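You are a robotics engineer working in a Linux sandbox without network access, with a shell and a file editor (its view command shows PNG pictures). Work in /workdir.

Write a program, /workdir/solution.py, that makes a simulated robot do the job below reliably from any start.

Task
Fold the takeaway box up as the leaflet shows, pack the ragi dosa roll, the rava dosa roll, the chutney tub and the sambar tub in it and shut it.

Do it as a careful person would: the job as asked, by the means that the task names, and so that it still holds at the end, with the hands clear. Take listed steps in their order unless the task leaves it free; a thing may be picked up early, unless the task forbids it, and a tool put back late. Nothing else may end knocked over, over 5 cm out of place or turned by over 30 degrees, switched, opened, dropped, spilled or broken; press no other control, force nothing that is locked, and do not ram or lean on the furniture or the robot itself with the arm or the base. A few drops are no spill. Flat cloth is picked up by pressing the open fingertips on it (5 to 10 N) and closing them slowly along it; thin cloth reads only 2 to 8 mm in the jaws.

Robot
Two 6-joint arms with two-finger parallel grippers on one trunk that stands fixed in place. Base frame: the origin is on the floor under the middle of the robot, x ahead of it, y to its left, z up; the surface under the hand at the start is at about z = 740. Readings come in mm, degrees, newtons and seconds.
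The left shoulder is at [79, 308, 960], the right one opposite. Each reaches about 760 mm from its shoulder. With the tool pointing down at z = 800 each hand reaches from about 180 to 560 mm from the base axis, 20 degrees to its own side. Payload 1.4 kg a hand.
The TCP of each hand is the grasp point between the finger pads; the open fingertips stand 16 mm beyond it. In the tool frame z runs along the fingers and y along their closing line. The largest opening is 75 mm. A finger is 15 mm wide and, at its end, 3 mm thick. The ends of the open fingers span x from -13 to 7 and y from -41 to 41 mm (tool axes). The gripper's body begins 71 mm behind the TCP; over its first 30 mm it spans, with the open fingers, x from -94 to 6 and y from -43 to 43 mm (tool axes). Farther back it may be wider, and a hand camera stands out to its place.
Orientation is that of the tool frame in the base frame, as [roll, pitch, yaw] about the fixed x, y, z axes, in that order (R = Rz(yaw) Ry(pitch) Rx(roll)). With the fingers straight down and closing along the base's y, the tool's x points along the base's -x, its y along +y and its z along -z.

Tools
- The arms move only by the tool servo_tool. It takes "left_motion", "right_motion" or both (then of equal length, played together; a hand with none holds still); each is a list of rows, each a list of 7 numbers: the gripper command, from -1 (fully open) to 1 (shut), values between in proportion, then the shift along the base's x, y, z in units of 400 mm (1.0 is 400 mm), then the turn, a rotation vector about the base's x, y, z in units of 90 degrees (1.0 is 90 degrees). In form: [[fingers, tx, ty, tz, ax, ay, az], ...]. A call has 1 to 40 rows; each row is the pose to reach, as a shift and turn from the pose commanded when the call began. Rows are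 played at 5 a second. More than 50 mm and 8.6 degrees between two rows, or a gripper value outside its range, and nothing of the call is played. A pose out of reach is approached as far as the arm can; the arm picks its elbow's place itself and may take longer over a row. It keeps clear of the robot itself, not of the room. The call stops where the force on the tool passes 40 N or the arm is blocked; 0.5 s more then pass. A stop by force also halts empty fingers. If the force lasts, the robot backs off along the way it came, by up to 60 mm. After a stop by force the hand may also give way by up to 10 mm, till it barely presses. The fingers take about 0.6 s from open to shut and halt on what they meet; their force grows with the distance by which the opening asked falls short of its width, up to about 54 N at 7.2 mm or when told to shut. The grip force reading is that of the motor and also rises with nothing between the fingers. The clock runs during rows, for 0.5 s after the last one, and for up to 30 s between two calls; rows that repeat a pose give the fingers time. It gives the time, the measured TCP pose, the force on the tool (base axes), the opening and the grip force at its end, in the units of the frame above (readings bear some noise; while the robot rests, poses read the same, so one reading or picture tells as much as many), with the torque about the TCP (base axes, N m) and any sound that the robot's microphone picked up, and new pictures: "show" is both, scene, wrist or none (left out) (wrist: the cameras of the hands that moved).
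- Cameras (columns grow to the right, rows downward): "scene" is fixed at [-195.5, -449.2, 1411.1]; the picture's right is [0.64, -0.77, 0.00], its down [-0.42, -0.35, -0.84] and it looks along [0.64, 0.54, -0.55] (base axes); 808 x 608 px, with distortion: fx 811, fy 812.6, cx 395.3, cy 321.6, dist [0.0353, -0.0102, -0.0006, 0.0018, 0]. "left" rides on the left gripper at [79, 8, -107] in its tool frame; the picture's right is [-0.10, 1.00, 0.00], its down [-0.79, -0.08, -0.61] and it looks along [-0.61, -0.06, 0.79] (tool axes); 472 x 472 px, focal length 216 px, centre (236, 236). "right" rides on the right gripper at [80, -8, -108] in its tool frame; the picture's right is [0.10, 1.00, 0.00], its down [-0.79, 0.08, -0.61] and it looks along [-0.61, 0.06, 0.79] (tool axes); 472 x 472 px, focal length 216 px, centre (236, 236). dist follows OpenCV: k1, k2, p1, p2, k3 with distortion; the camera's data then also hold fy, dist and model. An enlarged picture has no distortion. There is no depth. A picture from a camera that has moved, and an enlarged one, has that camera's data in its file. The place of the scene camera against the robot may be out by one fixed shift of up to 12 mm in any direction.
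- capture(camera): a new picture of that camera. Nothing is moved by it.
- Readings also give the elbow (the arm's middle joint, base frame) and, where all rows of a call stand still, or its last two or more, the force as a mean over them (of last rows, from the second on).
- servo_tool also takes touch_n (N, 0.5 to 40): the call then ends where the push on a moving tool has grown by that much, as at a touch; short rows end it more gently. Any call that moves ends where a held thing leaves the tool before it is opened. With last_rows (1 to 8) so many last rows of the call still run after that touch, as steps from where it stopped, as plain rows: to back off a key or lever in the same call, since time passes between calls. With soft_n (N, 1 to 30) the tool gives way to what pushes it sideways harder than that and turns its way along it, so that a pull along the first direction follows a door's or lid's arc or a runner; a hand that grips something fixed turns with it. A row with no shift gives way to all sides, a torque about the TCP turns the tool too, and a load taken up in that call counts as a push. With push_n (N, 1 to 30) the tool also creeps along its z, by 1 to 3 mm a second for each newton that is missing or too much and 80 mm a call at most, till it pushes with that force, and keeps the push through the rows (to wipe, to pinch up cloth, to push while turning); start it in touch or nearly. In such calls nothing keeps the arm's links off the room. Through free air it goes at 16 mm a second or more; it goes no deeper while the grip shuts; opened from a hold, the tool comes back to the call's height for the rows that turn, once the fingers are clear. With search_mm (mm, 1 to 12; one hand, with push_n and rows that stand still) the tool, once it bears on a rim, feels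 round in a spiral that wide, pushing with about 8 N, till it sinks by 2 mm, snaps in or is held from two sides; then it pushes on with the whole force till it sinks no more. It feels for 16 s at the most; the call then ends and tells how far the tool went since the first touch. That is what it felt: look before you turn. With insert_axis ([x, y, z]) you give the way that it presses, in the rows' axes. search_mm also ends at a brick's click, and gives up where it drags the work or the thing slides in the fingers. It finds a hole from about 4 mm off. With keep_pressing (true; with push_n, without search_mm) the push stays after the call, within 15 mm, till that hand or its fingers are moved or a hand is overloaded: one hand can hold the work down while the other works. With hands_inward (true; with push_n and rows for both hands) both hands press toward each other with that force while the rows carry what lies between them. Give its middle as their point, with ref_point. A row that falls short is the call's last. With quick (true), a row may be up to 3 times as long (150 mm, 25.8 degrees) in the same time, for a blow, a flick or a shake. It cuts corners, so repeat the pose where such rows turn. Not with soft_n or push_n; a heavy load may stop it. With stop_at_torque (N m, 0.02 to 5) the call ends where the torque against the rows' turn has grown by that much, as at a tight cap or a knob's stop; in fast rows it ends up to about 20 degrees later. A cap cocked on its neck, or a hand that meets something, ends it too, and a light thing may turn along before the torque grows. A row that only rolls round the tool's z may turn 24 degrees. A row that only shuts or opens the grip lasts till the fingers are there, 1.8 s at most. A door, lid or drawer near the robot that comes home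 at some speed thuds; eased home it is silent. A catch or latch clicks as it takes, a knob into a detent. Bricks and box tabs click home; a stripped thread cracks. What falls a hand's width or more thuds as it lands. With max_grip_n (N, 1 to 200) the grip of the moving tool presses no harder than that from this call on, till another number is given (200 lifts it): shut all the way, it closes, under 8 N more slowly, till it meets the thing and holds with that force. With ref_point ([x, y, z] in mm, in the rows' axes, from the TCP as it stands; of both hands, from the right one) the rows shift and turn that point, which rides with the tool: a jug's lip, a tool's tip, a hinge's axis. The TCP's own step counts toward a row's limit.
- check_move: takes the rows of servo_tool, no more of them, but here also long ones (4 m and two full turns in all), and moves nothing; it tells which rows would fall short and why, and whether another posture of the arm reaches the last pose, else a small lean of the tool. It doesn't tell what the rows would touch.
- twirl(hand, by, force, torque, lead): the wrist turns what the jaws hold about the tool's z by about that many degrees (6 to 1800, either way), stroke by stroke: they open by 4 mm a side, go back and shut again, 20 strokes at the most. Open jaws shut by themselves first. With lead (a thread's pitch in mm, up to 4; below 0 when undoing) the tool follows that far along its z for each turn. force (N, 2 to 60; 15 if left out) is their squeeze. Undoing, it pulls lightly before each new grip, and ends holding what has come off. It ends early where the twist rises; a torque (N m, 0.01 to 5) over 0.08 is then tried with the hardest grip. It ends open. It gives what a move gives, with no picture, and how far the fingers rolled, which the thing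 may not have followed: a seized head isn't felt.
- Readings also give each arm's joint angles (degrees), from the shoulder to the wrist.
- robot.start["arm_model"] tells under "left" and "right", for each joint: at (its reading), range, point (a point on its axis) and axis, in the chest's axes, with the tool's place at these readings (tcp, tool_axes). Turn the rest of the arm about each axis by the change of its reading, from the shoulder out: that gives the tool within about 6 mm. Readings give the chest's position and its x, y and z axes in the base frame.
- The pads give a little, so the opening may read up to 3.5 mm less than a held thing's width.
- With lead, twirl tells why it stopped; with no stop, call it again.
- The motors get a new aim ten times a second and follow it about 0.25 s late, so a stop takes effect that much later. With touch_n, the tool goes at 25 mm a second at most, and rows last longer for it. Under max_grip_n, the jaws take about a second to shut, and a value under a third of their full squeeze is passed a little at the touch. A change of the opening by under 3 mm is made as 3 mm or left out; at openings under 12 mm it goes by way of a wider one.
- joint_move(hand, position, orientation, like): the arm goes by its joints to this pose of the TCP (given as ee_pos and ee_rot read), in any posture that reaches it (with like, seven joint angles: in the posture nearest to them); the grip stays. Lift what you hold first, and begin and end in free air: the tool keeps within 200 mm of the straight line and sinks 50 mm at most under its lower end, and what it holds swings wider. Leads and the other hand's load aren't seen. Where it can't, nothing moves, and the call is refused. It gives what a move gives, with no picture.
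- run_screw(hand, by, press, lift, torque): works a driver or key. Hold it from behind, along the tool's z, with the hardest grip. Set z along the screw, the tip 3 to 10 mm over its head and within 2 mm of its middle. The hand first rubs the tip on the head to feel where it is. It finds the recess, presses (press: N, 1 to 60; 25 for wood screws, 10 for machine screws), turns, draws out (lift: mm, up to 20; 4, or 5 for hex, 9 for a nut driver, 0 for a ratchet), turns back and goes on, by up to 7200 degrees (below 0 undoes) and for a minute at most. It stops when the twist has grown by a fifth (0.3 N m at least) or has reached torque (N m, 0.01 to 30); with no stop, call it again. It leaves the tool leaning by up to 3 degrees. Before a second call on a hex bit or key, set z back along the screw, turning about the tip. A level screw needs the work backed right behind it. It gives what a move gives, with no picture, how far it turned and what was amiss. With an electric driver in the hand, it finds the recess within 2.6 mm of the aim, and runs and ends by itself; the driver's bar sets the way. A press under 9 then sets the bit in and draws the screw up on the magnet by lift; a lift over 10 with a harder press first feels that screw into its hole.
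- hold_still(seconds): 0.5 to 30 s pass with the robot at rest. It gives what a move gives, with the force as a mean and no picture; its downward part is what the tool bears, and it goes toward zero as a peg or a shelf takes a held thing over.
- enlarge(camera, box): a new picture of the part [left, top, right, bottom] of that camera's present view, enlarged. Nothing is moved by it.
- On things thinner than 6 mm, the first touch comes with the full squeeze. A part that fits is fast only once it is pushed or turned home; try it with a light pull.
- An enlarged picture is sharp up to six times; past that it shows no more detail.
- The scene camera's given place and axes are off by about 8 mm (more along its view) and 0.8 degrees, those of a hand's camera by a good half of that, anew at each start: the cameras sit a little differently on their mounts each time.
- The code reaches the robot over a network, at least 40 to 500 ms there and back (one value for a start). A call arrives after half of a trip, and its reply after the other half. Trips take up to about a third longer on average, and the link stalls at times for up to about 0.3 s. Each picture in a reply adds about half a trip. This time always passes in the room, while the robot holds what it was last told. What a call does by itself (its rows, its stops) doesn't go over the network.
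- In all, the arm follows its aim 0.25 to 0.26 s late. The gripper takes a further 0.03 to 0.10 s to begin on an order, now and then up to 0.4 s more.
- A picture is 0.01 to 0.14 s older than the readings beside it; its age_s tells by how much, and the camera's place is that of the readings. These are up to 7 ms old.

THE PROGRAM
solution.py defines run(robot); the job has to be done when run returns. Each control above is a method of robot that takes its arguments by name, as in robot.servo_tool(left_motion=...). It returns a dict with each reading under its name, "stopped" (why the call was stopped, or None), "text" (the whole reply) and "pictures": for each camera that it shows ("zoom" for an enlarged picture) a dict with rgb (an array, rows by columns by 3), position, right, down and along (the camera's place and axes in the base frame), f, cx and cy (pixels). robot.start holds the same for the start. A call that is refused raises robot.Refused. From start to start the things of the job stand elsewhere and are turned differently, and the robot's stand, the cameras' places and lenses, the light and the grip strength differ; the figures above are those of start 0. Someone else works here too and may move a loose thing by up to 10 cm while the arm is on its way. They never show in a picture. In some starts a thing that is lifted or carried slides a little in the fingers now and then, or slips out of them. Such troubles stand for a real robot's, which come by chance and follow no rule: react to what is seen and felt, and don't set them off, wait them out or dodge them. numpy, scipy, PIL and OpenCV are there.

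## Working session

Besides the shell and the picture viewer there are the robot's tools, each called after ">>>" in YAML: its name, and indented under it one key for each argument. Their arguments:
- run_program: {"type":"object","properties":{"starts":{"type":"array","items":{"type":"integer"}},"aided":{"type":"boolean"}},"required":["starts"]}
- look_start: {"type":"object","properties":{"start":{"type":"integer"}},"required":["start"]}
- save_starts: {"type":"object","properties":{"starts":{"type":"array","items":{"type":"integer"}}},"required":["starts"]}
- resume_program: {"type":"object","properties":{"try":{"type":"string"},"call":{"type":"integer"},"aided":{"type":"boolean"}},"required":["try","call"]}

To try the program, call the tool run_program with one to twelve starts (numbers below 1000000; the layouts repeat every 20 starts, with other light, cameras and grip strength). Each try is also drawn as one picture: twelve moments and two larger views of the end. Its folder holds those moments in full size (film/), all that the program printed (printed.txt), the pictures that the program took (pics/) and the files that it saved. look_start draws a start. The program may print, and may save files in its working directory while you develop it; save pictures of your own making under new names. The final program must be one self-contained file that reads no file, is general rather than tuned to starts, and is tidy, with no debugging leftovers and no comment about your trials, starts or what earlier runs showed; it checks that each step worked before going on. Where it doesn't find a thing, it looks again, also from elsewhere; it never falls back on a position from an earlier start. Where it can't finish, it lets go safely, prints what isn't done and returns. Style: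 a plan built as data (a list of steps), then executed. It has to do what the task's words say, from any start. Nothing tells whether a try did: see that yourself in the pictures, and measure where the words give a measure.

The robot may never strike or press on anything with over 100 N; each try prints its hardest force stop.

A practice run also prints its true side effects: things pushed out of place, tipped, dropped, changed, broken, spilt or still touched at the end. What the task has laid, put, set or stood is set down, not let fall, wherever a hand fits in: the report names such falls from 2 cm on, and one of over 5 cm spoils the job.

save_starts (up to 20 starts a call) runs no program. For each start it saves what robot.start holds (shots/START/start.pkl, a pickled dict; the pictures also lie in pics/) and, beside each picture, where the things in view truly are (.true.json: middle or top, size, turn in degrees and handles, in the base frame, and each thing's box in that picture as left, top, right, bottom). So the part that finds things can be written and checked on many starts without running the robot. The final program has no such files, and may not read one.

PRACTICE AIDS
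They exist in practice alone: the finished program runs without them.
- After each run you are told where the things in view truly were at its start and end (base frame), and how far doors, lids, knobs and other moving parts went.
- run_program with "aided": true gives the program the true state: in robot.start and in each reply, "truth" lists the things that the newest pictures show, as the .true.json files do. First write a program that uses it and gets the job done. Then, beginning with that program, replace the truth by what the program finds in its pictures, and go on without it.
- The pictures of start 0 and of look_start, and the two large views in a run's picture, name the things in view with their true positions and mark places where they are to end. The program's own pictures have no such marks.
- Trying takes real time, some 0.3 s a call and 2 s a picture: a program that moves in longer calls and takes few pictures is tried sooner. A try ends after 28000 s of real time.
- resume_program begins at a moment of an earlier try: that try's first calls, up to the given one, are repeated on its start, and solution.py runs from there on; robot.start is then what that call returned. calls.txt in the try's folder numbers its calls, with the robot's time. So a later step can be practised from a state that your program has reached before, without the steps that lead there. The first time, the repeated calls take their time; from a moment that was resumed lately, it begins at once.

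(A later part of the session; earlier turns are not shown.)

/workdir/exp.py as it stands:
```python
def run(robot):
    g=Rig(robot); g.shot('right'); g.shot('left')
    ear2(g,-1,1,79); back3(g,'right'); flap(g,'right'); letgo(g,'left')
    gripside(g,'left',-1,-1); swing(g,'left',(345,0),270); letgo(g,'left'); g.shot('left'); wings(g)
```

```bash
cd /workdir; ls; wc -l src/*.py ops.py exp.py
```

```text
exp.py
mk.sh
ops.py
pics
runs
shots
solution.py
src
start0
tmp
   88 src/dev.py
   37 src/geo.py
   29 src/kin.py
  459 ops.py
    4 exp.py
  617 total
```

```bash
cd /workdir; cat src/kin.py src/dev.py src/geo.py
```

```text
import numpy as np
from scipy.spatial.transform import Rotation as Rot
UP=np.array([0,0,1.])
def unit(v):
    v=np.asarray(v,float); return v/np.linalg.norm(v)
def rot(axis,deg): return Rot.from_rotvec(unit(axis)*np.radians(deg)).as_matrix()
UPPER,FORE,WRIST,BEND=264.0,252.2,73.9,np.radians(13.8)
HAND=np.array([44.0,0,182.4])
FOOT={'left':np.array([60,300,960.]),'right':np.array([60,-300,960.])}
def ik(hand,tip,R):
    W=tip-R@HAND; d=W-FOOT[hand]; az=np.arctan2(d[1],d[0])
    er=np.array([np.cos(az),np.sin(az),0]); en=np.array([-er[1],er[0],0])
    z=R[:,2]; pz=unit(z-en*(z@en)); q=d-WRIST*pz-20*er; D=np.hypot(q@er,q[2])
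    a=np.arctan2(q[2],q@er)+np.arccos(np.clip((UPPER**2+D*D-FORE**2)/(2*UPPER*D),-1,1))
    fa=np.arctan2(q[2]-UPPER*np.sin(a),q@er-UPPER*np.cos(a)); x0=np.cross(en,pz)
    pitch=(fa-np.arctan2(pz[2],pz@er)-BEND+np.pi)%(2*np.pi)-np.pi
    return np.array([az,np.pi/2-a,a-fa+BEND,pitch,np.arcsin(z@en),np.arctan2(np.cross(x0,R[:,0])@z,x0@R[:,0])]),D
def fk(hand,q):
    er=np.array([np.cos(q[0]),np.sin(q[0]),0]); en=np.array([-er[1],er[0],0]); way=lambda a:er*np.cos(a)+UP*np.sin(a)
    a=np.pi/2-q[1]; fa=a-q[2]+BEND; pz=way(fa-q[3]-BEND)
    S=FOOT[hand]+20*er; E=S+UPPER*way(a); P=E+FORE*way(fa); W=P+WRIST*pz
    z=pz*np.cos(q[4])+en*np.sin(q[4]); x0=np.cross(en,pz); x=x0*np.cos(q[5])+np.cross(z,x0)*np.sin(q[5])
    R=np.column_stack([x,np.cross(z,x),z])
    return W+R@HAND,R,np.array([FOOT[hand],S,E,P,W,W]),np.array([UP,en,en,en,-x0,z])
def torques(hand,q,at,F,T=np.zeros(3)):
    _,_,pts,ax=fk(hand,q); return np.einsum('ij,ij->i',ax,np.cross(at-pts,F)/1000+T)
STIFF=np.array([280,300,280,17,15,10.])
def pressing(hand,tip,R,F,at=None):
    q,_=ik(hand,tip,R); return fk(hand,q+torques(hand,q,tip if at is None else at,np.asarray(F,float))/STIFF)[:2]
import numpy as np, pickle
from PIL import Image
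from scipy.spatial.transform import Rotation as Rot
np.set_printoptions(precision=1,suppress=True,linewidth=200)
UP=np.array([0,0,1.])
def unit(v):
    v=np.asarray(v,float); return v/np.linalg.norm(v)
def rot(axis,deg): return Rot.from_rotvec(unit(axis)*np.radians(deg)).as_matrix()
def aim(z,x):
    z=unit(z); x=np.asarray(x,float); x=unit(x-z*(x@z)); return np.column_stack([x,np.cross(z,x),z])
def lean(toward,deg):
    t=unit([toward[0],toward[1],0]); return -UP*np.cos(np.radians(deg))+t*np.sin(np.radians(deg))
TIP=np.array([0,0,16.])
class Rig:
    def __init__(s,robot):
        s.robot=robot; s.r=robot.start; s.cmd={h:s.pose(h) for h in ('left','right')}; s.n=0; s.log=[]; s.T={}; s.note()
        s.g={h:1-2*s.r[h+'_width']/75 if s.r[h+'_width']>1 else 1 for h in s.cmd}
        s.g={h:float(np.clip(g,-1,1)) for h,g in s.g.items()}
        s.sc=robot.start['pictures'].get('scene')
    def note(s):
        s.fresh=set()
        for t in s.r.get('truth',[]):
            n=t['name'].replace('takeaway box ',''); s.T[n]=t; s.fresh.add(n)
    def pose(s,h): return np.array(s.r[h+'_ee_pos'],float),Rot.from_euler('xyz',s.r[h+'_ee_rot'],degrees=True).as_matrix()
    def tip(s,h,cmd=False):
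        p,R=s.cmd[h] if cmd else s.pose(h); return p+R@TIP
    def box(s):
        b=s.T['takeaway box']; a=b['yaw']; return np.array(b['centre'][:2]+[740.]),rot(UP,a)
    def angles(s):
        ab=lambda n:''.join(w[0] for w in n.split())
        return ' '.join(f"{ab(n)}={t['now']:.0f}" for n,t in sorted(s.T.items()) if n in s.fresh and 'now' in t and abs(t['now'])>.6)
    def rep(s,tag,hs):
        b=s.T.get('takeaway box'); o=f"{tag} t={s.r['t']:.0f}"
        for h in hs:
            p,R=s.pose(h); o+=f" {h[0]}:{s.tip(h)} e{s.tip(h)-s.tip(h,1)} F{np.array(s.r[h+'_wrist_force']).round()} w{s.r[h+'_width']:.0f}"
        if b: o+=f" box{np.array(b['centre'],int)},{b['yaw']:.0f},{b['tilt']} "+s.angles()
        if s.r['stopped']: o+=' STOP '+s.r['stopped']
        for l in s.r['text'].split('\n'):
            if 'sound' in l or 'click' in l or 'heard' in l or 'short' in l: o+=' | '+l
        print(o)
    def go(s,tag='',step=30,hold=0,quiet=False,kw={},**paths):
        """paths: hand -> list of (tip, R, grip) waypoints, None keeps"""
        m=max(len(p) for p in paths.values()); rows={h:[] for h in paths}
        cur={h:(s.tip(h,1),s.cmd[h][1],s.g[h]) for h in paths}
        for i in range(m):
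            nxt={}; n=1
            for h,p in paths.items():
                w=p[min(i,len(p)-1)]; w=list(w)+[None]*(3-len(w))
                nxt[h]=tuple(c if v is None else v for c,v in zip(cur[h],w))
                n=max(n,np.linalg.norm(nxt[h][0]-cur[h][0])/step,np.degrees(Rot.from_matrix(nxt[h][1]@cur[h][1].T).magnitude())/7)
            n=int(np.ceil(n))
            for h in paths:
                rv=Rot.from_matrix(nxt[h][1]@cur[h][1].T).as_rotvec()
                for k in range(1,n+1):
                    R=Rot.from_rotvec(rv*k/n).as_matrix()@cur[h][1]
                    rows[h].append((cur[h][0]+(nxt[h][0]-cur[h][0])*k/n-R@TIP,R,nxt[h][2]))
            cur=nxt
        for h in rows: rows[h]+=[rows[h][-1]]*hold
        N=len(next(iter(rows.values())))
        for a in range(0,N,20):
            args={}
            for h in rows:
                p0,R0=s.cmd[h]
                args[h+'_motion']=[[float(g),*((p-p0)/400),*(Rot.from_matrix(R@R0.T).as_rotvec()/(np.pi/2))] for p,R,g in rows[h][a:a+20]]
            s.r=s.robot.servo_tool(**args,**kw); s.note()
            for h in rows:
                p,R,g=rows[h][a:a+20][-1]; s.cmd[h]=(p,R); s.g[h]=g
            for l in s.r['text'].split('\n'):
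                if 'sound' in l or 'click' in l or 'heard' in l: print('  ##',l[:100])
            s.log.append((tag,dict(s.cmd),{k:v for k,v in s.r.items() if k not in ('pictures','text')})); pickle.dump(s.log,open('log.pkl','wb'))
            if s.r['stopped'] or 'out of reach' in s.r['text']:
                print('  !!',tag,int(s.r['t']),(s.r['stopped'] or '')[:80],*[l[:5]+l[l.index('('):][:60] for l in s.r['text'].split('\n') if 'out of reach' in l])
                for h in rows:
                    if s.r['stopped'] or h+' hand out of reach' in s.r['text']: s.cmd[h]=s.pose(h)
                return False
        if not quiet: s.rep(tag,paths)
        return True
    def zoom(s,P,w,name=None):
        if s.sc is None: s.sc=s.robot.capture(camera='scene')['pictures']['scene']
        c=s.sc; d=np.array(P)-c['position']; z=d@c['along']; w=w*c['f']/z
        x=c['f']*d@c['right']/z+c['cx']; y=c['f']*d@c['down']/z+c['cy']
        x=np.clip(x,w,808-w); y=np.clip(y,w*.75,608-w*.75)
        r=s.robot.enlarge(camera='scene',box=[x-w,y-w*.75,x+w,y+w*.75]); s.save(r['pictures']['zoom'],name)
    def shot(s,cam,name=None):
        r=s.robot.capture(camera=cam); s.save(r['pictures'][cam],name)
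        if 'truth' in r: s.r['truth']=r['truth']; s.note()
    def save(s,p,name):
        s.n+=1; Image.fromarray(p['rgb']).save(f"v{s.n:02d}_{name or ''}.png")
cs=lambda a:(np.cos(np.radians(a)),np.sin(np.radians(a)))
LIMIT=np.radians([[-110,110],[-88,118],[-90,170],[-88,88],[-88,88],[-118,118]])
def chest(P,r): return np.linalg.norm(np.maximum(np.abs(P-[30,0,864])-[140,420,28],0),axis=1)-r
def balls(hand,tip,R,w):
    q,D=ik(hand,tip,R); _,_,pts,ax=fk(hand,q); s=8 if hand=='left' else -8
    L=np.array([[0,w/2,8,8],[0,-w/2,8,8],[-9,w/2,30,16],[-9,-w/2,30,16],[-22,w/2+6,62,24],[-22,-w/2-6,62,24],[-60,w/2+12,80,20],[-60,-w/2-12,80,20],
      [-20,20,102,28],[-20,-20,102,28],[-68,20,100,28],[-68,-20,100,28],[-44,0,145,34],[-44,0,185,42],[80,s,123,20],[45,0,143,12],[15,0,160,12]],float)
    P=tip+(L[:,:3]*[1,1,-1])@R.T; E,Pj=pts[2],pts[3]
    P=np.vstack([P,pts[4]+ax[4]*66,[Pj+(E-Pj)*f for f in (0,.25,.5,.75,1)]]); r=np.r_[L[:,3],40,54,40,40,40,50]
    m=min(np.degrees(np.minimum(q-LIMIT[:,0],LIMIT[:,1]-q)).min()*2,516-D)
    m=min(m,chest(P,r).min()-15)
    return P,r,m
def gap(a,b): return (np.linalg.norm(a[0][:,None]-b[0][None],axis=2)-a[1][:,None]-b[1][None]).min()
def pickhold(hand,spots,work,F,obst=None,cap=35):
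    wb=(np.vstack([w[0] for w in work]),np.concatenate([w[1] for w in work])); best=(-1e9,)
    for k,p in enumerate(spots):
      for ln in (0,15,30):
        for az in range(0,360,30) if ln else (0,):
          for ca in range(0,360,30):
            R=aim(lean(cs(az),ln),[*cs(ca),0]); b=balls(hand,p,R,0)
            if b[2]<5: continue
            c=pressing(hand,p,R,F); b2=balls(hand,*c,0); b3=balls(hand,p+UP*70,R,0)
            m=min(b[2]+15,b2[2]+20,b3[2]+20,gap(b,wb),gap(b2,wb),cap)
            if obst is not None: m=min(m,gap((b[0][2:],b[1][2:]),obst)*2+5)
            sc=m-.15*np.linalg.norm(c[0]-p)-1.5*k-.02*abs(np.degrees(ik(hand,p,R)[0][5]))
            if sc>best[0]: best=(sc,p,R,(k,ln,az,ca,round(m)))
    best[3][-1]<12 and print('hold',hand,best[3]); return best[1],best[2]
def joints(g,hand,tip,R,grip=None,n=8):
    a=ik(hand,g.tip(hand,1),g.cmd[hand][1])[0]; b=ik(hand,tip,R)[0]; t0=g.tip(hand,1)
    return [(t0+(tip-t0)*k/n,fk(hand,a+(b-a)*k/n)[1],grip) for k in range(1,n+1)]
HOME={'left':(np.array([330,330,900.]),aim(-UP,[-1,0,0])),'right':(np.array([330,-330,900.]),aim(-UP,[-1,0,0]))}
def up(g,h,z=840):
    t=g.tip(h,1).copy(); m=g.tip(h); t[:2]=m[:2]; t[2]=max(z,t[2]); return [(t,g.pose(h)[1])]
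def home(g,*hs):
    g.go('',quiet=True,**{h:up(g,h) for h in hs}); g.go('',quiet=True,**{h:joints(g,h,*HOME[h]) for h in hs})
grip=lambda w:1-2*w/75
other=lambda h:'left' if h=='right' else 'right'
```

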